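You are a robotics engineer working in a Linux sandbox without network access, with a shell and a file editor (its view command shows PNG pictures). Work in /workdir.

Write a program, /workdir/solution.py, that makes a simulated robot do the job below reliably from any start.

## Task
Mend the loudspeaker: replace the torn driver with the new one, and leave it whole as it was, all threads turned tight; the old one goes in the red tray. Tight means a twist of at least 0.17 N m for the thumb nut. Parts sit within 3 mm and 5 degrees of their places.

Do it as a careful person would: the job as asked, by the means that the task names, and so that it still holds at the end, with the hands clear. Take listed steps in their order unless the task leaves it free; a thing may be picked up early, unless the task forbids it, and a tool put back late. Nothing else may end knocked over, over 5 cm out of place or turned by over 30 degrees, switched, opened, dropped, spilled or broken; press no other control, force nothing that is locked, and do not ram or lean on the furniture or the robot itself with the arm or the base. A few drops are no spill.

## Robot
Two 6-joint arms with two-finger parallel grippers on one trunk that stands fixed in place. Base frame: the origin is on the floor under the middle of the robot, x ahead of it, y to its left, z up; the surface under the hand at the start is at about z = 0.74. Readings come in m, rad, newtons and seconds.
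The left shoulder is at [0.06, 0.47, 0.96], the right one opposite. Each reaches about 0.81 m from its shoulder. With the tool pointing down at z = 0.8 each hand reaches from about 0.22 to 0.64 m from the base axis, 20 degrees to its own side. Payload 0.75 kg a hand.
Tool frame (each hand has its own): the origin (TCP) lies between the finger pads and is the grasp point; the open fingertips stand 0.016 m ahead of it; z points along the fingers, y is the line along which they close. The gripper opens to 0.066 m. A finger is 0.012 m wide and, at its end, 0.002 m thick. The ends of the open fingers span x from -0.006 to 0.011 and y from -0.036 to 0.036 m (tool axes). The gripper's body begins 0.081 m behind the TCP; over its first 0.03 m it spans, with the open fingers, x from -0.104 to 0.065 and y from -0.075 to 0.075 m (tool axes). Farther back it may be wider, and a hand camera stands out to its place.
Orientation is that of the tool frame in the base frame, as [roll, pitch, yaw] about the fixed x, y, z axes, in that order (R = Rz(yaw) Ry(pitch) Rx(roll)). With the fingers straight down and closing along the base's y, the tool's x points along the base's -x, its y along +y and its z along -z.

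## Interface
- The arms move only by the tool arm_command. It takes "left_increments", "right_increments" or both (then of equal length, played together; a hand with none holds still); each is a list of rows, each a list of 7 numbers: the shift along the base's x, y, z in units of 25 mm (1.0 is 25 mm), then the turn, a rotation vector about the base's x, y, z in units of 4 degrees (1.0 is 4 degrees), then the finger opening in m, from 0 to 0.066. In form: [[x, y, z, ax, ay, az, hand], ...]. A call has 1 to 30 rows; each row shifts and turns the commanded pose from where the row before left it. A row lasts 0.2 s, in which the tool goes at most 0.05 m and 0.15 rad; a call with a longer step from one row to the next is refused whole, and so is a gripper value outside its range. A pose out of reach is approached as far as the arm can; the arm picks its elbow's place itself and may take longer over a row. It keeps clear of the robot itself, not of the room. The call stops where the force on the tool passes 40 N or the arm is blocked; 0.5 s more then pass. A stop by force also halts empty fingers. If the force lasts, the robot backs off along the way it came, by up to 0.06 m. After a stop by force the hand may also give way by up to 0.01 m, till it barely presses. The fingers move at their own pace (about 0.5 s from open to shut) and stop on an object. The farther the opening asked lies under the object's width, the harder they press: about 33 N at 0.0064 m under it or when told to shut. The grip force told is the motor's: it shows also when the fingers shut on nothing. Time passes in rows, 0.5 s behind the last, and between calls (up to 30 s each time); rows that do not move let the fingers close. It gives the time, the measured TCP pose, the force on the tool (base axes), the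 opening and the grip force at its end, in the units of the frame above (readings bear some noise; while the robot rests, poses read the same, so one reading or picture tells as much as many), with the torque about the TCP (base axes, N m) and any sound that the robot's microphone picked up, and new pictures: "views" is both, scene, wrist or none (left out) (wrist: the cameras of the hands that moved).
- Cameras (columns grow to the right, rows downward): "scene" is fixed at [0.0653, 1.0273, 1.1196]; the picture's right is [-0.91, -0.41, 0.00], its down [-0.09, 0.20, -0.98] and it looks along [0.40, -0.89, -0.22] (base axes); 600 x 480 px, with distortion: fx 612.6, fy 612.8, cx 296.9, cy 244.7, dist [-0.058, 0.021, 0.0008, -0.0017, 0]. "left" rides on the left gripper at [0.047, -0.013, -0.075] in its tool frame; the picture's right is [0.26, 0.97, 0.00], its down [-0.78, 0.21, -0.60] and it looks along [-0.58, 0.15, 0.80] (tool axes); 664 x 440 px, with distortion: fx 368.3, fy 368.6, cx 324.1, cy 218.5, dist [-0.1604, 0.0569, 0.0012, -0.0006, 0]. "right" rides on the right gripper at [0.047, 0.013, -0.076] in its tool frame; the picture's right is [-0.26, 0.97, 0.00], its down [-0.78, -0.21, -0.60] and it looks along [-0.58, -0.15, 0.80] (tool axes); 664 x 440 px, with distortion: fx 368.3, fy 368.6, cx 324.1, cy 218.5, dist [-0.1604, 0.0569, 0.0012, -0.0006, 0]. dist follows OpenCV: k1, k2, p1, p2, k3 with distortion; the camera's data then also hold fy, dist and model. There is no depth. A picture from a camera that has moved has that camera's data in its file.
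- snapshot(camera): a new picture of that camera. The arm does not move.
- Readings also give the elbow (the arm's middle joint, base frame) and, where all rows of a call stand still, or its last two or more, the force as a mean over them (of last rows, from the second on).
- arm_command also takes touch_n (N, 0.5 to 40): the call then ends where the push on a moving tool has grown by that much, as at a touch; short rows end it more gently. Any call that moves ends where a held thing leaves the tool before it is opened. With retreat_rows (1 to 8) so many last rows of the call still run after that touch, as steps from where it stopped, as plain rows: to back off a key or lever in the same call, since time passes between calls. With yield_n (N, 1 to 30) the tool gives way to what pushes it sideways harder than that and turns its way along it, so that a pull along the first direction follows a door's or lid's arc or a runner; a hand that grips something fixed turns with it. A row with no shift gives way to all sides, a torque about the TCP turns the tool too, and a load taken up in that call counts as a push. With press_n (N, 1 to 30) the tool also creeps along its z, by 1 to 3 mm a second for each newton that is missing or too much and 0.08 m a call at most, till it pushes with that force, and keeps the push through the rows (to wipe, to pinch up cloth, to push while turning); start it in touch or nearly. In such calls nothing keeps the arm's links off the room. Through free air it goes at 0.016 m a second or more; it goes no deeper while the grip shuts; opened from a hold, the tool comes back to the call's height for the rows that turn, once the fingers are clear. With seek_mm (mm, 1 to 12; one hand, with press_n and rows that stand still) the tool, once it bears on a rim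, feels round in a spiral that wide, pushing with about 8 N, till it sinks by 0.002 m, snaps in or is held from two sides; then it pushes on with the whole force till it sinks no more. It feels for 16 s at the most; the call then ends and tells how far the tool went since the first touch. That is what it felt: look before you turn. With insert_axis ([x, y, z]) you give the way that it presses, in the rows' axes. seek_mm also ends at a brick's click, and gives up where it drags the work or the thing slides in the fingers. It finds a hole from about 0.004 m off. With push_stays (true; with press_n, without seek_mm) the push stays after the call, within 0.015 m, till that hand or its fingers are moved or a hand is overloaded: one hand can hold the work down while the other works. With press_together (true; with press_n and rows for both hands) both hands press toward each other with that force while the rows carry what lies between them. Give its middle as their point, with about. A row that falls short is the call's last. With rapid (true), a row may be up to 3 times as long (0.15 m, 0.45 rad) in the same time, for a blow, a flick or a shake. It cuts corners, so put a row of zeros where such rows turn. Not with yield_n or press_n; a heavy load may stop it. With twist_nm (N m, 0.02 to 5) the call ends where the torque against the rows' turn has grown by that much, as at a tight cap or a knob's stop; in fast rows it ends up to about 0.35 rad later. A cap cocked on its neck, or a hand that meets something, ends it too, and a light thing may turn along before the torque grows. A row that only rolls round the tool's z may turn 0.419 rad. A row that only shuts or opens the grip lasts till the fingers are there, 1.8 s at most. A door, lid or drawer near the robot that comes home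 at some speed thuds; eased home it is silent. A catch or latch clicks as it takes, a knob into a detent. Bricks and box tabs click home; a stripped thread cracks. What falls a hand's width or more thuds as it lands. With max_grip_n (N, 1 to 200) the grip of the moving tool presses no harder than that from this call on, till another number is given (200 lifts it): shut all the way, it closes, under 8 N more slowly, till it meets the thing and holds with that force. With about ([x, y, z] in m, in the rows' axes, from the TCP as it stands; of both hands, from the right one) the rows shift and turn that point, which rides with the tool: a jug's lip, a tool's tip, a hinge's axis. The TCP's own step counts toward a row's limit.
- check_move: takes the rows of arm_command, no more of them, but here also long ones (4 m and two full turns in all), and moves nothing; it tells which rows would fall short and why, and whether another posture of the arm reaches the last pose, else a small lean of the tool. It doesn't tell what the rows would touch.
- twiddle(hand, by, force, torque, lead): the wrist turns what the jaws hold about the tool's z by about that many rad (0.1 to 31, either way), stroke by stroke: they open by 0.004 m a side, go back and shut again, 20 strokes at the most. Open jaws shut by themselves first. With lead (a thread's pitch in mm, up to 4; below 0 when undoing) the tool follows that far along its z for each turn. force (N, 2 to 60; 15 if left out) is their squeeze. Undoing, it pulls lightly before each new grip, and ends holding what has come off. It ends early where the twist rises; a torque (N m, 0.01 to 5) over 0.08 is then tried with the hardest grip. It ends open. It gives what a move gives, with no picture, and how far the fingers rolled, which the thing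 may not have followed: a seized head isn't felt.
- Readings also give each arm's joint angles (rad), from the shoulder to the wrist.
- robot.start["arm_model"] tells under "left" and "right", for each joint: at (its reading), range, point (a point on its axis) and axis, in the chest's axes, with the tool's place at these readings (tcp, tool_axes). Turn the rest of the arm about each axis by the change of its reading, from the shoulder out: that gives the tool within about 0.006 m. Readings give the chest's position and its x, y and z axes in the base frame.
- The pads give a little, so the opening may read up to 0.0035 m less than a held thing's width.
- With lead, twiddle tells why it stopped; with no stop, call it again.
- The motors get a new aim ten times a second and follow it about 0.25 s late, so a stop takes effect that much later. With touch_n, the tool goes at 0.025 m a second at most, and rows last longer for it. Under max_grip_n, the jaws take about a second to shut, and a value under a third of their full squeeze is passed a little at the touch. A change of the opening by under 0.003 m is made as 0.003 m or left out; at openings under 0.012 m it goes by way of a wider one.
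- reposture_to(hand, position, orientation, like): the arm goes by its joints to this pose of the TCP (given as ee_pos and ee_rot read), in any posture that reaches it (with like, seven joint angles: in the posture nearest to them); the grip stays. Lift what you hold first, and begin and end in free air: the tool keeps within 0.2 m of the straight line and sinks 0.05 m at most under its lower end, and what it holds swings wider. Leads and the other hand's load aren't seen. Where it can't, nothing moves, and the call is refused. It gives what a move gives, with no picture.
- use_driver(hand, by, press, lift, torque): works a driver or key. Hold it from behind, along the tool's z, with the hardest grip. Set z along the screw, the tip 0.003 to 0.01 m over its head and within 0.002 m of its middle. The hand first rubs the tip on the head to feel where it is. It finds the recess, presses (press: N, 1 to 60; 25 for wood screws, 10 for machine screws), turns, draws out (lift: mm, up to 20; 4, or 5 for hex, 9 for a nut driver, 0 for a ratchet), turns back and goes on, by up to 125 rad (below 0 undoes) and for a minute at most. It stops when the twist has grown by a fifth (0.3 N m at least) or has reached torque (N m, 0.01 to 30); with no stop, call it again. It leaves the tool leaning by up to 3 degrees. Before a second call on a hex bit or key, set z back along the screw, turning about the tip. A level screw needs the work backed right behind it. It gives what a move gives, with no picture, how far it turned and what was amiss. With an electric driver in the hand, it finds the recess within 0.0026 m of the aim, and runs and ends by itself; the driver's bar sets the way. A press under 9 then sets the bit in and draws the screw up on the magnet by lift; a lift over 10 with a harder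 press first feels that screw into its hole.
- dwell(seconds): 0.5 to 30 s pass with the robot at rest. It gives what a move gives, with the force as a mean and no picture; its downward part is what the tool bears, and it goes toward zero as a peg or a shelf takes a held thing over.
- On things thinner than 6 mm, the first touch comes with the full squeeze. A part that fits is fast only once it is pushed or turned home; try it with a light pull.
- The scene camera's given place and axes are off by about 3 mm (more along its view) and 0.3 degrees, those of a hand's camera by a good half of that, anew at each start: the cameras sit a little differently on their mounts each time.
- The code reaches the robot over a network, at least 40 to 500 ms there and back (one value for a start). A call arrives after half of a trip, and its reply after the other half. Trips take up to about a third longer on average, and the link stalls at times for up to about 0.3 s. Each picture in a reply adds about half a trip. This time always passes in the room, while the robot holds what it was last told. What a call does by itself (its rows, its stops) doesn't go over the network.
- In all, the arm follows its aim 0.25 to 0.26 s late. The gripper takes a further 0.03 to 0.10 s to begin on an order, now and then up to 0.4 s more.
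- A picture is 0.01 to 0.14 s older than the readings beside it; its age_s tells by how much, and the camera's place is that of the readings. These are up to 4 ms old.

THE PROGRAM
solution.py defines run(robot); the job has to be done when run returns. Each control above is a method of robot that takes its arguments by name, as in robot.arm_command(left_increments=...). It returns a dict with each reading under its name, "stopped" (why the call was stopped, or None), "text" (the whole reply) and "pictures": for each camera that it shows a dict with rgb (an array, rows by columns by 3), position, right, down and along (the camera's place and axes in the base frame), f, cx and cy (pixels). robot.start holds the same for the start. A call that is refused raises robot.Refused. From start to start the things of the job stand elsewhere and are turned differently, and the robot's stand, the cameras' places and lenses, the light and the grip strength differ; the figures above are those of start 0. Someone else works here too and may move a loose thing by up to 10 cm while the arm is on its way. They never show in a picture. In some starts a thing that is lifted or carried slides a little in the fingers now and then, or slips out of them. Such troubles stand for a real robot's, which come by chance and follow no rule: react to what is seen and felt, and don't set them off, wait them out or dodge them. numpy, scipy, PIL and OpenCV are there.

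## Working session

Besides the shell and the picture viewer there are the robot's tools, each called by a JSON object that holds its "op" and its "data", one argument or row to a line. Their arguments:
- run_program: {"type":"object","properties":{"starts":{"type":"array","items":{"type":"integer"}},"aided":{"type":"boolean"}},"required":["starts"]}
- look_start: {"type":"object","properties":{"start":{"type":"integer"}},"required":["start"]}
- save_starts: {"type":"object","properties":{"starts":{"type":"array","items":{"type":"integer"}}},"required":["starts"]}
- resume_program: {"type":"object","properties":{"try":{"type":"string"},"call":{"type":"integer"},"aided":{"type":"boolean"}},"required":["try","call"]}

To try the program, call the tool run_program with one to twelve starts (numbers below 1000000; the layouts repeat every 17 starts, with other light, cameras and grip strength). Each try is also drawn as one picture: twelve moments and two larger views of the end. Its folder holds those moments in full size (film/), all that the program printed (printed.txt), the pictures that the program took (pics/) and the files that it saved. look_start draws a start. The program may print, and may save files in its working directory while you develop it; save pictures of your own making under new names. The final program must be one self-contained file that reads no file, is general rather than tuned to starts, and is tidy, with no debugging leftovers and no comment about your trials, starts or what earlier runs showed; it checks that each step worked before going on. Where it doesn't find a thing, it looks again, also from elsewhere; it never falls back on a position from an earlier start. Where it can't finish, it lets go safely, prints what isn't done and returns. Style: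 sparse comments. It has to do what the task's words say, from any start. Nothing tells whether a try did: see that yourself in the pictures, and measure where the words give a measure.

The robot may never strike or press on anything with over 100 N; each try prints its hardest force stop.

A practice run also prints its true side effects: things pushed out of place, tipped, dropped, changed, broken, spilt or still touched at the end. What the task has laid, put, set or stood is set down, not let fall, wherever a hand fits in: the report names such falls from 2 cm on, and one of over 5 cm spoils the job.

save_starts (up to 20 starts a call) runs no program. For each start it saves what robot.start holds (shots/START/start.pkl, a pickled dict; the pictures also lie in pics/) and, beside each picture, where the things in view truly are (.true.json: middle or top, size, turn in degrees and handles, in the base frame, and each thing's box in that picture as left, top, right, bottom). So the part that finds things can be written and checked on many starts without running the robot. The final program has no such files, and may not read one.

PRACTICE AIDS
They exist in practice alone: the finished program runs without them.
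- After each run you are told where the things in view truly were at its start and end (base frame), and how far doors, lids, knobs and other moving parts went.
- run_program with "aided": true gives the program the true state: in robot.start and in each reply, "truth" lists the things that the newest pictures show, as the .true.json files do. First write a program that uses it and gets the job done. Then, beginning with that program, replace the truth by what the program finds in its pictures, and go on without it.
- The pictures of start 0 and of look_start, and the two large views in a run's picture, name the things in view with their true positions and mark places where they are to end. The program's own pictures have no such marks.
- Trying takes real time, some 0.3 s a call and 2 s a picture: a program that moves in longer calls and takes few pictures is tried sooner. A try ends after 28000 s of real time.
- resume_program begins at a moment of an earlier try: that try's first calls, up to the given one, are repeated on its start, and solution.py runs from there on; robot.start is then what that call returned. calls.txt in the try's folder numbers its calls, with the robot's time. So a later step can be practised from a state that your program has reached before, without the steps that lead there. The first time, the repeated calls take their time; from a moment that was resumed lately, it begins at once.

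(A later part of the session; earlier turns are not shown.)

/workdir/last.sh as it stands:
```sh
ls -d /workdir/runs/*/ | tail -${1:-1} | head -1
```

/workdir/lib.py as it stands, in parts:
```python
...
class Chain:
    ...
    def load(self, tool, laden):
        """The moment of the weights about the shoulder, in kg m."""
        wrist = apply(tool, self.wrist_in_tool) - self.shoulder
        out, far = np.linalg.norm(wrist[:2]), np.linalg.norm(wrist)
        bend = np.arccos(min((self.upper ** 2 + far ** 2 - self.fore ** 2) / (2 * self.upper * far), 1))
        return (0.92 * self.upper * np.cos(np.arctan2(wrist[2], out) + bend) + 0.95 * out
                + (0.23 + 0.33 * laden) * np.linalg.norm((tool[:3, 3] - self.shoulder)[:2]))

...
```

{"op": "resume_program", "data": {
  "try": "024_start1",
  "call": 135,
  "aided": true
}}

```text
start 1: the program ran to its end; ended at 340 s after 43 calls; force stops 0; side effects: mo torn is still touched; mo torn does not stay where it was left; picture: runs/033_start1/film.png
truly, at the start (base frame, m): new driver middle [0.432, -0.281, 0.774], turned -102.0 degrees; spacer sleeve middle [0.46, 0.017, 0.865], turned -90.0 degrees; spacer sleeve middle [0.46, -0.117, 0.865], turned -90.0 degrees; speaker guard middle [0.46, -0.05, 0.885], turned -90.0 degrees; thumb nut middle [0.46, 0.017, 0.888], turned -90.0 degrees; thumb nut middle [0.46, -0.117, 0.888], turned -90.0 degrees; torn driver middle [0.46, -0.05, 0.836], turned -90.0 degrees; red tray top [0.409, 0.248, 0.745], turned -99.0 degrees; loudspeaker cabinet middle [0.46, -0.05, 0.816], turned -90.0 degrees; red tray middle [0.409, 0.248, 0.754], turned -99.0 degrees
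truly, at the end (base frame, m): new driver middle [0.432, -0.281, 0.774], turned -102.0 degrees; spacer sleeve middle [0.389, -0.022, 0.861], turned -105.0 degrees; spacer sleeve middle [0.391, -0.079, 0.861], turned -90.0 degrees; speaker guard middle [0.424, -0.517, 0.749], turned -105.0 degrees; thumb nut middle [0.408, 0.016, 0.857], turned 135.0 degrees; thumb nut middle [0.407, -0.119, 0.857], turned 134.0 degrees; torn driver middle [0.407, 0.25, 0.864], turned -81.0 degrees; red tray top [0.409, 0.248, 0.745], turned -99.0 degrees; red tray middle [0.409, 0.248, 0.754], turned -99.0 degrees; loudspeaker leaflet middle [0.714, 0.333, 0.873], turned -92.0 degrees; loudspeaker cabinet middle [0.46, -0.05, 0.816], turned -90.0 degrees; valve tray middle [0.425, 0.145, 0.579], turned -90.0 degrees
Trying again, as the left arm fell short: out of reach
Trying again, as the left arm fell short: out of reach
Trying again, as the left arm fell short: out of reach
TROUBLE in 5 discard torn driver the left arm fell short: out of reach
```

```bash
cd /workdir; grep -v seek $(sh last.sh)log.txt | sed 's/arm_ //; s/ T\[.*\] w/ w/' | cut -c1-180 | head -64
```

```text
resume /workdir/runs/024_start1/ck_4.pkl
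===== 5 discard torn driver
--- grasp torn driver left cost 81 lean 42 rel -40 heading -39 gap 5.4 slack 85 load 1.08 0.3s
  #137 t272 repo r n1 d[0 0 0] r0  -> [ 268.9 -395.8 1021.1] F[2.5 1.3 1. ] w26.8 g0
  #138 t276 l n16 d[ 195.1 -434.4  -93. ] r45  -> [458.9 -38.4 920. ] F[-2.6  2.7  0. ] w35.7 g0
      miss [0.3 1.3 0.5] [ 0.  -0.2  0.2] dq [-652. 1119. -933. -349. -859. -490.] lag [ -1.  -7. -14.  -7.  -5.  -8.] slack 76 load 0.85
  look #139 l 1.7s cab 0.75/319 jump [-0.36  0.00 -0.12 |  -0.38  -1.64   0.30] td:0.72/521 nd:0.77/198
    sink from [  1.1  -0.8 -57.7]
  #140 t279 l n7 d[  0.8   2.2 -54.9] r1  -> [460.5 -39.7 870.9] F[ 0.5 -1.   1.1] w31.9 g0
      miss [-0.4  1.5  0.1] [ 0.2 -0.1  0.3] dq [   0.   71.   46.  -67. -117.  -82.] lag [  1.  -8.   1. -16.  -4. -17.] slack 83 load 0.87
  #141 t280 l n1 d[ 0.8  1.2 -4.7] r1  -> [461.7 -37.8 865.5] F[ 0.7 -0.6  0.7] w31.9 g0
      corr [ 0.2 -0.1  0.3 -0.3  1.5 -4. ] > [-0.2 -0.3 -0.2  0.4 -0.7  1.2] cmd [ -0.   8.   0. -16.  -0. -18.] got [ -0.   8.   2. -28.  -1. -29.] lag [ 1. -8. -1. -4. -3. -6.]
  #142 t280 l n1 d[-0.2  0.3 -3. ] r0  -> [461.2 -37.2 861.4] F[-1.2  1.   0.8] w31.9 g0
    sink True [-0.2 -0.9  1. ]
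  #143 t282 l n2 d[0. 0. 0.] r0  -> [460.9 -37.6 861.2] F[-0.4  0.3  4.2] w20.3 g32
  #144 t283 l n4 d[ 3.3 -6.1 50. ] r3  -> [460.1 -37.6 873.7] F[ 1.2 -1.4 -7. ] w20.3 g33
      miss [ 1.2 -0.1  3.5] [ 0.  -0.5 -0.2] dq [ -1. -18. -16.  30.  41.  31.] lag [  2. -56. -20.   3.  -3.   6.] slack 82 load 1.08
  #145 t284 l n4 d[-0.1  0.3 13.6] r0  -> [459.4 -38.1 886.5] F[ 1.6 -1.4 -5.9] w20.3 g33
      miss [1.8 0.4 3.2] [-0.1 -0.7  0.1] dq [  0. -18. -14.  29.  31.  37.] lag [  3. -56. -21.  -3.  -6.  -2.] slack 80 load 1.08
  #146 t286 l n5 d[-0.   0.2 14.8] r0  -> [460.4 -39.  901.2] F[ 1.5 -1.7 -6.2] w20.3 g33
      miss [ 1.  -0.1  1.3] [ 0.1 -0.4  0.1] dq [  2. -18. -17.  22.  26.  25.] lag [  2. -56. -22.  -5.  -1.  -6.] slack 77 load 1.08
  #147 t288 l n4 d[-2.3 -0.  14.4] r0  -> [460.2 -38.7 916.2] F[ 1.7 -1.3 -6. ] w20.3 g33
      miss [ 1.  -0.6  3.2] [ 0.1 -0.3 -0.3] dq [ -0. -19. -17.  14.  35.  13.] lag [  0. -55. -25.   4.   2.   9.] slack 75 load 1.07
  look #148 l 1.9s cab 0.54/163 jump [-0.15 -0.07 -0.08 |  -0.09  -0.29   0.03] td:0.50/861 nd:0.78/175 
      held torn driver [-14.24 40.30 -38.41 |   3.22   0.04  13.02] in cab [ 0.42  0.65  0.81 |   0.98   0.26  55.14]
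  #149 t291 l n9 d[-41.    3.3  38.6] r1  -> [423.1 -40.3 963.5] F[ 3.5 -4.9 -5.1] w20.3 g33
      miss [0.  0.2 3.5] [ 0.3 -0.4 -0.2] dq [ -59. -120.   49.  -18.   81.  -39.] lag [ -2. -55.  -3.  -9.  -3.  -3.] slack 82 load 1.02
  #150 t298 l n30 d[-12.  243.9 -18.6] r13  -> [408.4 202.9 964. ] F[ 3.4 -3.1 -5.7] w20.3 g33
  #151 t300 l n8 d[-3.4 59.  -0.2] r3  -> [404.7 262.6 966.7] F[ 3.1 -1.3 -5.6] w20.3 g33
      miss [0.1 0.6 1.3] [ 0.2 -0.5 -0.6] dq [ 420. -714. 1002.    5. -323.   76.] lag [  7. -29.  -3.  12. -16.  25.] slack 292 load 0.49
  look #152 l 2.2s cab 0.69/115 jump [ 0.01  0.02  0.05 |   2.68   0.31   0.59] td:0.52/860 
      held torn driver [-14.18 40.32 -38.34 |   3.21  -0.01  12.91] in cab [ 0.13  0.49 14.95 | -49.01 303.89 104.58]
  #154 t303 l n16 d[   8.9    8.6 -152.2] r4  -> [409.1 264.7 891.6] F[ 0.3  0.5 -3. ] w20.3 g33 left hand out of reach, approached as far as the arm can: row 9 (row 9: the arm can
PRINT Trying again, as the left arm fell short: out of reach
  #155 t308 l n22 d[-2.7 -6.8 92.3] r6  -> [403.3 262.9 966. ] F[ 1.   0.2 -7.1] w20.3 g33
      miss [ 2.9 -1.5  3.5] [ 0.2  0.1 -0.8] dq [  -58.  -193.   -89. -1214.   232. -1197.] lag [ -2. -21. -38.  24.  17.  36.] slack 298 load 0.48
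  look #156 l 1.9s cab 0.68/116 jump [ 0.02  0.09 -0.02 |  -0.24  -0.07  -0.18] ln:0.79/8 td:0.52/858 
      held torn driver [-14.17 40.31 -38.31 |   3.28  -0.03  12.88] in cab [-0.26 -0.03 10.57 | -51.33 303.74 102.93]
RECOVER torn driver held [-0.26 -0.03 10.90 | 404.47 256.08 952.26]
     TRUTH new driver [0.432, -0.281, 0.774] -102.0 0
     TRUTH torn driver [0.407, 0.254, 0.939] -79.0 1
     TRUTH loudspeaker cabinet [0.46, -0.05, 0.816] -90.0 0
  #158 t310 repo l n1 d[0 0 0] r0  -> [403.6 261.1 969.6] F[ 1.2  0.1 -6.4] w20.3 g33
  #159 t312 l n3 d[  2.8   1.4 -12. ] r5  -> [406.1 262.  966.8] F[-2.3  1.8 -4.5] w20.3 g33
      miss [0.2 0.6 1.8] [ 0.2 -0.3 -0.1] dq [ -31.   15.   -8. -213.   17. -294.] lag [ -2.  -6. -24. -10.   2.  -6.] slack 292 load 0.50
  look #160 l 1.7s cab 0.70/115 jump [-0.01  0.04 -0.01 |  -0.03  -0.10  -0.02] td:0.51/857 
      held torn driver [-14.19 40.34 -38.34 |   3.32  -0.03  12.86] in cab [ 0.06  0.39 14.78 | -47.68 303.36 104.67]
  #162 t315 l n16 d[   2.8    9.5 -149.6] r3  -> [409.1 263.7 891. ] F[ 0.2  0.2 -2.8] w20.3 g33 left hand out of reach, approached as far as the arm can: row 9 (row 9: the arm can
PRINT Trying again, as the left arm fell short: out of reach
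  #163 t321 l n24 d[-2.7 -6.8 93. ] r6  -> [405.1 261.6 967.1] F[ 1.   0.1 -6.8] w20.3 g33
      miss [ 1.3 -2.3  2.5] [-0.1  0.  -0.9] dq [  -59.  -191.  -101. -1374.   228. -1354.] lag [ -2. -25. -30.  37.  11.  45.] slack 296 load 0.49
  look #164 l 1.8s cab 0.67/115 jump [ 0.03  0.08  0.02 |  -0.05  -0.03  -0.16] ln:0.75/11 td:0.52/854 
      held torn driver [-14.18 40.33 -38.32 |   3.38  -0.04  12.85] in cab [ 0.01 -0.16  9.86 | -49.77 302.58 103.84]
RECOVER torn driver held [ 0.01 -0.16 10.18 | 406.01 254.93 953.31]
     TRUTH new driver [0.432, -0.281, 0.774] -102.0 0
     TRUTH torn driver [0.409, 0.252, 0.94] -80.0 1
     TRUTH loudspeaker cabinet [0.46, -0.05, 0.816] -90.0 0
  #166 t323 repo l n1 d[0 0 0] r0  -> [403.8 259.8 968.8] F[-0.5 -0.2 -6.6] w20.3 g33
  #167 t324 l n3 d[  2.6   2.9 -11.7] r6  -> [406.2 262.3 967. ] F[-2.   1.  -3.9] w20.3 g33
      miss [0.4 0.2 1.7] [ 0.1 -0.4  0.1] dq [ -32.   10.   -5. -242.   17. -323.] lag [ -3.  -5. -23. -11.   1. -11.] slack 291 load 0.50
  look #168 l 1.6s cab 0.70/115 jump [-0.10 -0.02  0.03 |   0.36  -0.29   0.87] td:0.51/855 
      held torn driver [-14.17 40.33 -38.33 |   3.39  -0.03  12.83] in cab [ 0.29  0.34 14.59 | -47.77 303.84 104.50]
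  #170 t328 l n16 d[   3.     8.5 -148.7] r3  -> [409.2 264.1 890.8] F[ 0.6  0.1 -2.9] w20.3 g33 left hand out of reach, approached as far as the arm can: row 9 (row 9: the arm can
PRINT Trying again, as the left arm fell short: out of reach
```

```bash
cd /workdir; grep -h "out of reach," runs/033_start1/log.txt runs/024_start*/log.txt | sed 's/.*w[0-9.]* g[0-9]* //' | cut -c1-420 | sed 's/[0-9.]\+/N/g' | sort | uniq -c; grep -h "out of reach," runs/033_start1/log.txt | head -1; python3 - <<'EOF'
import pickle
f=open('/workdir/runs/033_start1/rec.pkl','rb'); n=135
try:
    while True:
        name,k,r=pickle.load(f)
        if 148<=n<=156 and name!='snapshot': print(n,r.get('left_joint angles'))
        n+=1
except EOFError: pass
EOF
```

```text
      4 left hand out of reach, approached as far as the arm can: row N (row N: the arm can't take that pose from this posture; short by N m and N rad)
      2 left hand out of reach, approached as far as the arm can: row N (row N: the arm is stretched; short by N m and N rad)
      3 left hand out of reach, approached as far as the arm can: row N (row N: the arm is stretched; short by N m and N rad) stops so far: N
      4 right hand out of reach, approached as far as the arm can: row N (row N: the arm is stretched; short by N m and N rad)
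  #154 t303 arm_ l n16 d[   8.9    8.6 -152.2] r4  -> [409.1 264.7 891.6] F[ 0.3  0.5 -3. ] T[0.0, 0.07, -0.05] w20.3 g33 left hand out of reach, approached as far as the arm can: row 9 (row 9: the arm can't take that pose from this posture; short by 0.005 m and 0.0 rad)
149 [1.012, 0.555, 0.0, 1.246, -0.304, 0.675, 0.565]
150 [0.721, -0.035, 0.0, 2.115, -0.4, 0.393, 0.635]
151 [0.592, -0.161, 0.0, 2.25, -0.295, 0.353, 0.487]
154 [0.501, 0.023, 0.0, 2.36, 1.059, 0.072, -0.92]
155 [0.559, -0.169, 0.0, 2.272, -0.103, 0.305, 0.225]
```

```bash
cd /workdir; ls; wc -l src/*.py; cat src/d_arm.py
```

```text
__pycache__
build.py
dev.py
ed.py
geo0.py
harness.py
kin0.py
last.sh
lg.sh
lib.py
mont.py
pics
rep.py
replay.py
runs
seq.py
shots
sm.sh
solution.py
src
start0
t1.py
t10.py
t11.py
t12.py
t13.py
t14.py
t15.py
t16.py
t17.py
t18.py
t19.py
t2.py
t3.py
t4.py
t5.py
t6.py
t7.py
t8.py
t9.py
tab.py
v
viz.py
   80 src/a_geom.py
  243 src/b_shapes.py
  361 src/c_vision.py
  392 src/d_arm.py
  180 src/e_bench.py
  497 src/f_job.py
 1753 total


# ---------------------------------------------------------------- the arms

JOINTS = [0, 1, 3, 4, 5, 6]
DOWN = np.diag([-1.0, 1.0, -1.0])
OPEN = 0.066
PAD = np.array([2.5, 0, 11]) * MM
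ON_AXIS = np.array([0, 0, 11]) * MM
EASY_LOAD, MOST_LOAD = 1.0, 1.11


class Trouble(Exception):
    pass


def pointing(heading, lean=0.0):
    """Tool axes: the camera looks toward heading and the fingers lean that way from straight down."""
    return turn(Z * heading) @ turn(-Y * lean) @ DOWN


def holding(point, axes, pad=PAD):
    return pose(point - axes @ pad, axes)


def heading_of(tool):
    return np.arctan2(-tool[0, 1], tool[1, 1])


class Chain:
    """The joints of one arm, counted the same way round for both."""

    def __init__(self, model, chest):
        axes = unit(np.array(model["axis"])[JOINTS]) @ chest[:3, :3].T
        self.tool = chest @ pose(model["tcp"], Rotation.from_matrix(np.array(model["tool_axes"]).T).as_matrix())
        self.signs = np.sign([axes[0, 2], 1, 1, 1, 1, axes[5] @ self.tool[:3, 2]])
        self.zero = np.array(model["at"])[JOINTS] * self.signs
        self.axes = axes * self.signs[:, None]
        self.points = apply(chest, np.array(model["point"])[JOINTS])
        self.shoulder, elbow, wrist = self.points[[1, 2, 4]]
        self.upper, self.fore = np.linalg.norm(elbow - self.shoulder), np.linalg.norm(wrist - elbow)
        self.wrist_in_tool = apply(inv(self.tool), wrist)

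    def frames(self, q):
        """The tool's pose, and each joint's axis and a point on it."""
        where, axes, points = np.eye(4), np.empty((6, 3)), np.empty((6, 3))
        for j in range(6):
            axes[j], points[j] = where[:3, :3] @ self.axes[j], apply(where, self.points[j])
            spin = turn(self.axes[j] * (q[j] - self.zero[j]))
            where = where @ pose(self.points[j] - spin @ self.points[j], spin)
        return where @ self.tool, axes, points

    def at(self, q):
        return self.frames(q)[0]

    def jacobian(self, q):
        tool, axes, points = self.frames(q)
        return tool, np.r_[axes.T, np.cross(axes, tool[:3, 3] - points).T]

    def slack(self, tool):
        """How much farther the arm could stretch."""
        return self.upper + self.fore - np.linalg.norm(apply(tool, self.wrist_in_tool) - self.shoulder)

    def load(self, tool, laden):
        """The moment of the weights about the shoulder, in kg m."""
        wrist = apply(tool, self.wrist_in_tool) - self.shoulder
        out, far = np.linalg.norm(wrist[:2]), np.linalg.norm(wrist)
        bend = np.arccos(min((self.upper ** 2 + far ** 2 - self.fore ** 2) / (2 * self.upper * far), 1))
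        return (0.92 * self.upper * np.cos(np.arctan2(wrist[2], out) + bend) + 0.95 * out
                + (0.23 + 0.33 * laden) * np.linalg.norm((tool[:3, 3] - self.shoulder)[:2]))

    def azimuth(self, place):
        return np.arctan2(place[1] - self.shoulder[1], place[0] - self.shoulder[0])

    def solve(self, target, q):
        q = np.array(q, float)
        for _ in range(50):
            tool, jacobian = self.jacobian(q)
            miss = np.r_[turn_of(target[:3, :3] @ tool[:3, :3].T), target[:3, 3] - tool[:3, 3]]
            change = np.linalg.solve(jacobian.T @ jacobian + 1e-5 * np.eye(6), jacobian.T @ miss)
            q += change * min(1, 0.4 / max(np.abs(change).max(), 1e-9))
            q[2] = max(q[2], 0.22)
            if np.abs(change).max() < 1e-5:
                break
        q[5] = wrap(q[5])
        return q


class Calibration:
    """A Kalman filter over where the cabinet stands and how the arms and their cameras differ from the readings."""

    OFFSET, SAG, MOUNT, LOCAL = slice(0, 6), slice(6, 12), slice(12, 18), slice(18, 24)
    CABINET = slice(48, 52)
    LOCAL_SIGMA = np.r_[np.full(3, 0.2 * DEG), np.full(3, 0.6 * MM)]

    def __init__(self):
        arm = np.r_[np.array([0.6, 0.6, 0.8, 1.5, 1.5, 2.0]) * DEG, np.array([0, 1.5, 2, 3, 3, 0]) * DEG + 1e-6,
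                    np.full(3, 0.25 * DEG), np.full(3, 2 * MM), self.LOCAL_SIGMA]
        self.state = np.zeros(52)
        self.covariance = np.diag(np.r_[arm, arm, np.ones(4)] ** 2)

    def cabinet(self, state=None):
        x, y, z, yaw = (self.state if state is None else state)[self.CABINET]
        return level((x, y, z), yaw)

    def set_cabinet(self, where, side, height, yaw):
        self.state[self.CABINET] = np.r_[where[:3, 3], yaw_of(where)]
        self.covariance[self.CABINET] = self.covariance[:, self.CABINET] = 0
        self.loosen_cabinet(side, yaw, height)

    def loosen_cabinet(self, side, yaw, height=0.0):
        self.covariance[self.CABINET, self.CABINET] += np.diag([side, side, height, yaw]) ** 2

    def drift(self, first, keep):
        at = np.arange(first, first + 24)[self.LOCAL]
        self.state[at] *= keep
        self.covariance[at] *= keep
        self.covariance[:, at] *= keep
        self.covariance[at, at] += (1 - keep ** 2) * self.LOCAL_SIGMA ** 2

    def expect(self, function):
        """The pose that a function of the state gives, its covariance, and its slopes."""
        where = function(self.state)
        back = inv(where)
        slopes = np.array([six_of(back @ function(self.state + 1e-6 * e)) / 1e-6 for e in np.eye(52)]).T
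        return where, slopes @ self.covariance @ slopes.T + spread(0.03, 0.03, 0.1, 0.1), slopes

    def learn(self, expected, found, doubt):
        where, covariance, slopes = expected
        gain = self.covariance @ slopes.T @ np.linalg.inv(covariance)
        self.state += gain @ six_of(inv(where) @ found)
        self.covariance -= gain @ (covariance - doubt) @ gain.T
        self.covariance = (self.covariance + self.covariance.T) / 2


class Arm:
    """Moves one hand to true poses, allowing for calibration and for the joints' sag and friction."""

    WINDUP = np.array([40, 40, 70, 40, 50, 40]) * 1e-3
    JUMP = np.array([1.2, 2.5, 4, 3, 3, 3]) * 1e-3

    def __init__(self, robot, side, calibration):
        self.robot, self.side, self.calibration = robot, side, calibration
        self.first = 0 if side == "left" else 24
        self.sign = 1 if side == "left" else -1
        start = robot.start
        chest = pose(start["chest position"], Rotation.from_matrix(np.array(start["chest axes"]).T).as_matrix())
        self.chain = Chain(start["arm_model"][side], chest)
        self.q = None
        self.take(start)
        self.told_mount = inv(self.read) @ Picture(start["pictures"][side]).told
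        self.opening, self.laden = OPEN, False
        self.lose_aim()

    def take(self, reply):
        self.reply = reply
        self.read = pose(reply[self.side + "_ee_pos"],
                         Rotation.from_euler("xyz", reply[self.side + "_ee_rot"]).as_matrix())
        self.width = reply[self.side + "_gripper_width"]
        self.squeeze = reply[self.side + "_grasp_force"]
        self.force = np.array(reply.get(self.side + "_mean force", reply[self.side + "_ft_force"]))
        self.torque = np.array(reply[self.side + "_ft_torque"])
        self.stopped = reply["stopped"] or ("out of reach" if "out of reach" in reply["text"] else None)
        q = np.array(reply[self.side + "_joint angles"])[JOINTS] * self.chain.signs
        q = self.chain.solve(self.read, q)
        if self.q is not None:
            self.calibration.drift(self.first, np.exp(-0.02 - np.abs(q - self.q) @ [8, 5, 3, 3, 3, 1.5]))
        self.q = q

    def lose_aim(self):
        """After a stop the commanded pose can only be guessed, till the next reposture."""
        self.aim, self.aim_known = self.chain.at(self.q + self.band(self.q)[1]), False

    def own(self, state):
        return (self.calibration.state if state is None else state)[self.first:self.first + 24]

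    def error(self, q, state=None):
        """The true tool pose in the frame of the pose that is read."""
        own = self.own(state)
        tool, axes, points = self.chain.frames(q)
        masses = np.array([tool[:3, 3], (points[2] + points[4]) / 2, points[4], *[(points[5] + tool[:3, 3]) / 2] * 3])
        levers = (np.cross(masses - points, -Z) * axes).sum(1) / [1, 0.3, 0.3, 0.3, 0.3, 1]
        bent = self.chain.at(q + own[Calibration.OFFSET] + own[Calibration.SAG] * levers)
        return inv(tool) @ bent @ nudge(own[Calibration.LOCAL])

    def tool(self, state=None):
        return self.read @ self.error(self.q, state)

    def mount(self, state=None):
        return self.told_mount @ nudge(self.own(state)[Calibration.MOUNT])

    def camera(self, state=None):
        return self.tool(state) @ self.mount(state)

    def plan(self, target):
        """The joint readings at which the tool is truly at the target."""
        q, reading = self.q, target
        if np.linalg.norm(six_of(inv(self.read) @ target)) > 0.5:
            q = np.array([self.chain.azimuth(target[:3, 3]), 0.4, 1.4, 0, 1.3, 0])
        for _ in range(2):
            q = self.chain.solve(reading, q)
            reading = target @ inv(self.error(q))
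        return self.chain.solve(reading, q)

    def reaches(self, target, slack=13 * MM):
        return self.chain.slack(target) > slack

    def within_reach(self, target, slack):
        """The target, drawn in toward the shoulder or pushed away from it where need be."""
        out = unit((target[:3, 3] - self.chain.shoulder) * [1, 1, 0])
        target = shifted(target, out * max(0.22 - (target[:3, 3] - self.chain.shoulder) @ out, 0))
        for _ in range(200):
            target = target if self.reaches(target, slack) else shifted(target, -2 * MM * out)
        return target

    def lean_for(self, place, point, slack):
        """The least lean at which a point of the tool gets to a place."""
        heading = self.chain.azimuth(place)
        return next((lean for lean in np.arange(50) * DEG
                     if self.reaches(holding(place, pointing(heading, lean), point), slack)), np.inf)

    def call(self, control, **arguments):
        try:
            self.take(getattr(self.robot, control)(**arguments))
        except self.robot.Refused as refusal:
            raise Trouble(f"the {self.side} arm refused a move: {refusal}")
        if self.stopped:
            self.lose_aim()
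            raise Trouble(f"the {self.side} arm fell short: {self.stopped}")

    def rows(self, aims, openings=None, **options):
        """Leads the commanded pose through the given poses."""
        openings = [self.opening] * len(aims) if openings is None else openings
        self.opening = openings[-1]
        steps = []
        for a, b, opening in zip([self.aim] + aims, aims, openings):
            shift, spin = b[:3, 3] - a[:3, 3], turn_of(b[:3, :3] @ a[:3, :3].T)
            roll = np.linalg.norm(np.cross(spin, a[:3, 2])) < 1e-5
            count = int(max(np.linalg.norm(shift) / 0.048, np.linalg.norm(spin) / (0.418 if roll else 0.145))) + 1
            steps += [[*shift / count / 0.025, *spin / count / (4 * DEG), opening]] * count
        for at in range(0, len(steps), 30):
            self.call("arm_command", **{self.side + "_increments": np.array(steps[at:at + 30]).tolist()},
                      views="none", **options)
        self.aim = aims[-1]

    def band(self, q):
        """The least and the greatest lead of the command over the joints at which friction holds them still."""
        load = self.chain.load(self.chain.at(q), self.laden)
        return np.array([[-2, np.interp(load, [0.2, 0.9, 1.05, 1.14], [-14, -39, -51, -63]), -15 - 6 * self.laden, -3, -3, -3],
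                         [2, np.interp(load, [0.5, 0.9, 1.1], [-2, -7, -13]), -2 - 6 * self.laden, 3, 3, 3]]) * 1e-3

    def eased(self):
        """The command under which the arm pushes least."""
        return self.chain.at(self.q + self.band(self.q).mean(0))

    def lead(self, q, least=0.004):
        """The joint angles to command, so that the joints come to rest at q."""
        change, (low, high) = q - self.q, self.band(q)
        lag = (self.chain.solve(self.aim, self.q) - self.q).clip(low - self.WINDUP, high + self.WINDUP)
        lag[1] = max(lag[1], low[1] - 0.008)
        wanted = np.where(change > 0, high, low)
        share = np.where((wanted - lag) * change > 0, np.abs(change) / least, np.abs(change) / 0.05 - 0.5)
        return q + lag + (wanted - lag) * share.clip(0, 1)

    def reposture(self, target):
        """Goes by the joints, in free air."""
        q = self.lead(self.plan(target))
        aim = self.chain.at(q)
        self.call("reposture_to", hand=self.side, position=aim[:3, 3].tolist(),
                  like=np.insert(q * self.chain.signs, 2, 0).tolist(),
                  orientation=Rotation.from_matrix(aim[:3, :3]).as_euler("xyz").tolist())
        self.aim, self.aim_known = aim, True

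    def move(self, target, opening=None, pace=0.025, most_lead=np.inf):
        """One straight move. Its first row takes up the friction, so that all joints start together."""
        if opening is not None:
            self.opening = opening
        q = self.plan(target)
        last = self.lead(q)
        first = self.q + last - q
        last[1] = max(last[1], self.q[1] - most_lead)
        start, end = self.chain.at(first), self.chain.at(last)
        shift, spin = end[:3, 3] - start[:3, 3], turn_of(inv(start) @ end)
        rolled = np.abs(last - first)[[0, 3, 5]].sum()
        wide = rolled > 1.5
        heave = (first[1] - last[1]) * (self.chain.load(self.read, self.laden) > EASY_LOAD)
        count = int(max(np.linalg.norm(shift) / pace, (wide * rolled + np.linalg.norm(spin)) / 0.13, heave / 0.02)) + 1
        aims = [pose(start[:3, 3] + t * shift,
                     self.chain.at(first + t * (last - first))[:3, :3] if wide else start[:3, :3] @ turn(t * spin))
                for t in np.linspace(0, 1, count + 1)]
        self.rows(aims + [end])

    def rolled(self, by, start):
        """Commanded poses that turn the wrist alone, clockwise from above."""
        return [start @ level((0, 0, 0), by * t) for t in np.linspace(0, 1, int(abs(by) / 0.417) + 2)[1:]]

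    def miss(self, target, point=PAD):
        """How far a point of the tool is from where the target puts it, and the tool's turn from the target."""
        tool = self.tool()
        return apply(target, point) - apply(tool, point), turn_of(target[:3, :3] @ tool[:3, :3].T)

    def errors(self, target, point, limits):
        """The turn and the shift that are missing (outward, sideways, up) in units of the limits, and their slopes."""
        ways = turn(Z * self.chain.azimuth(target[:3, 3])).T
        shift, spin = self.miss(target, point)
        tool, slopes = self.chain.jacobian(self.q)
        slopes[3:] -= cross_matrix(tool[:3, :3] @ point) @ slopes[:3]
        scale = np.kron(np.eye(2), ways) / (np.array(limits) * np.repeat([DEG, MM], 3))[:, None]
        return scale @ np.r_[spin, shift], scale @ slopes

    def correct(self, target, point, limits):
        """Moves only the joints that help, since every joint that is moved jumps a little."""
        error, slopes = self.errors(target, point, limits)
        weights = (slopes ** 2).sum(0)
        best = np.inf, None
        for used in np.array(list(np.ndindex((2,) * 6)))[1:]:
            free = slopes * used
            change = np.linalg.solve(free.T @ free + np.diag(0.01 * weights), free.T @ error)
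            cost = ((error - slopes @ change) ** 2).sum() + weights @ (used * self.JUMP ** 2 + 0.01 * change ** 2)
            if change[1] >= 0 or self.chain.load(self.read, self.laden) < MOST_LOAD:
                best = min(best, (cost, change), key=lambda option: option[0])
        change = best[1] * min(1, 0.1 / np.abs(best[1]).max())
        if np.abs(change).max() > 5e-4:
            self.rows([self.chain.at(self.lead(self.q + change, least=0.001))])

    def settle(self, target, point, limits, tries=5):
        """The limits are in degrees and millimetres."""
        for left in range(tries, -1, -1):
            error = self.errors(target, point, limits)[0]
            if max(np.hypot(*error[:2]), abs(error[2]), np.hypot(*error[3:5]), abs(error[5])) < 1:
                return True
            if left:
                self.correct(target, point, limits)
        return False

    def rise(self):
        """The joint change, and the tool's shift, for each metre that the shoulder alone lifts the tool."""
        way = self.chain.jacobian(self.q)[1][3:, 1]
        return np.eye(6)[1] / way[2], way / way[2]

    def climb(self, target, point):
        """Goes up in steps. A loaded shoulder stalls if it is commanded too far ahead, and the hand then drifts inward."""
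        out, aside = turn(Z * self.chain.azimuth(target[:3, 3])) @ X, 0.5 * MM
        for _ in range(7):
            left = self.miss(target, point)[0][2]
            if left < 4 * MM:
                break
            step = shifted(target, -Z * (left - 16 * MM) * (left > 22 * MM))
            self.move(shifted(step, out * aside), pace=0.008, most_lead=0.074)
            aside = np.clip(aside + 0.7 * self.miss(step, point)[0] @ out, -5 * MM, 5 * MM)

    def sink(self, target, point=PAD, short=1 * MM, limits=(2, 2, 2, 1.2, 1.2, 1.5)):
        """Goes down in steps till the point is that close above the target, or held up. No limits, no steering."""
        if -self.miss(target, point)[0][2] > 13 * MM + max(short, 0):
            self.move(shifted(target, self.rise()[1] * (7 * MM + max(short, 0))), pace=0.012)
        gaps = []
        while len(gaps) < 14:
            gaps.append(-self.miss(target, point)[0][2])
            if gaps[-1] < short:
                return True
            back = 2 if self.force[2] > 7 else 4
            if len(gaps) >= back and gaps[-back] - gaps[-1] < 0.4 * MM * back:
                break
            down, (joints, way) = np.clip(gaps[-1] - short, 2 * MM, 4 * MM), self.rise()
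            if limits and np.abs(self.errors(shifted(target, way * gaps[-1]), point, limits)[0][2:]).max() > 1:
                self.correct(shifted(target, way * (gaps[-1] - down)), point, limits)
            else:
                self.rows([self.chain.at(self.lead(self.q - joints * down, least=0.001))])
        return False

    def holds(self, part):
        return abs(self.width - part.width) < 4 * MM

    def grip(self, opening):
        self.rows([self.aim] * 2, [opening] * 2)

    def picture(self, reply=None):
        picture = Picture((reply or self.robot.snapshot(camera=self.side))["pictures"][self.side])
        picture.cover(self.mount(), self.width)
        picture.camera = self.camera()
        return picture

    def calibrate_mount(self, picture):
        """Finds the camera's place on the hand from the fingers in its picture."""
        expected = self.calibration.expect(lambda state: inv(self.mount(state)))
        fit = Fit()
        fit.add("camera", np.eye(4), spread(1e-3, 1e-3, 1e-3, 1e-3))
        fit.add("fingers", *expected[:2], fingers_shape(self.width), on="camera")
        fit.view(picture, "camera", ["fingers"])
        fit.solve()
        if fit.share("fingers") > 0.55:
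            self.calibration.learn(expected, fit.between("camera", "fingers"), fit.doubt("camera", "fingers"))
```

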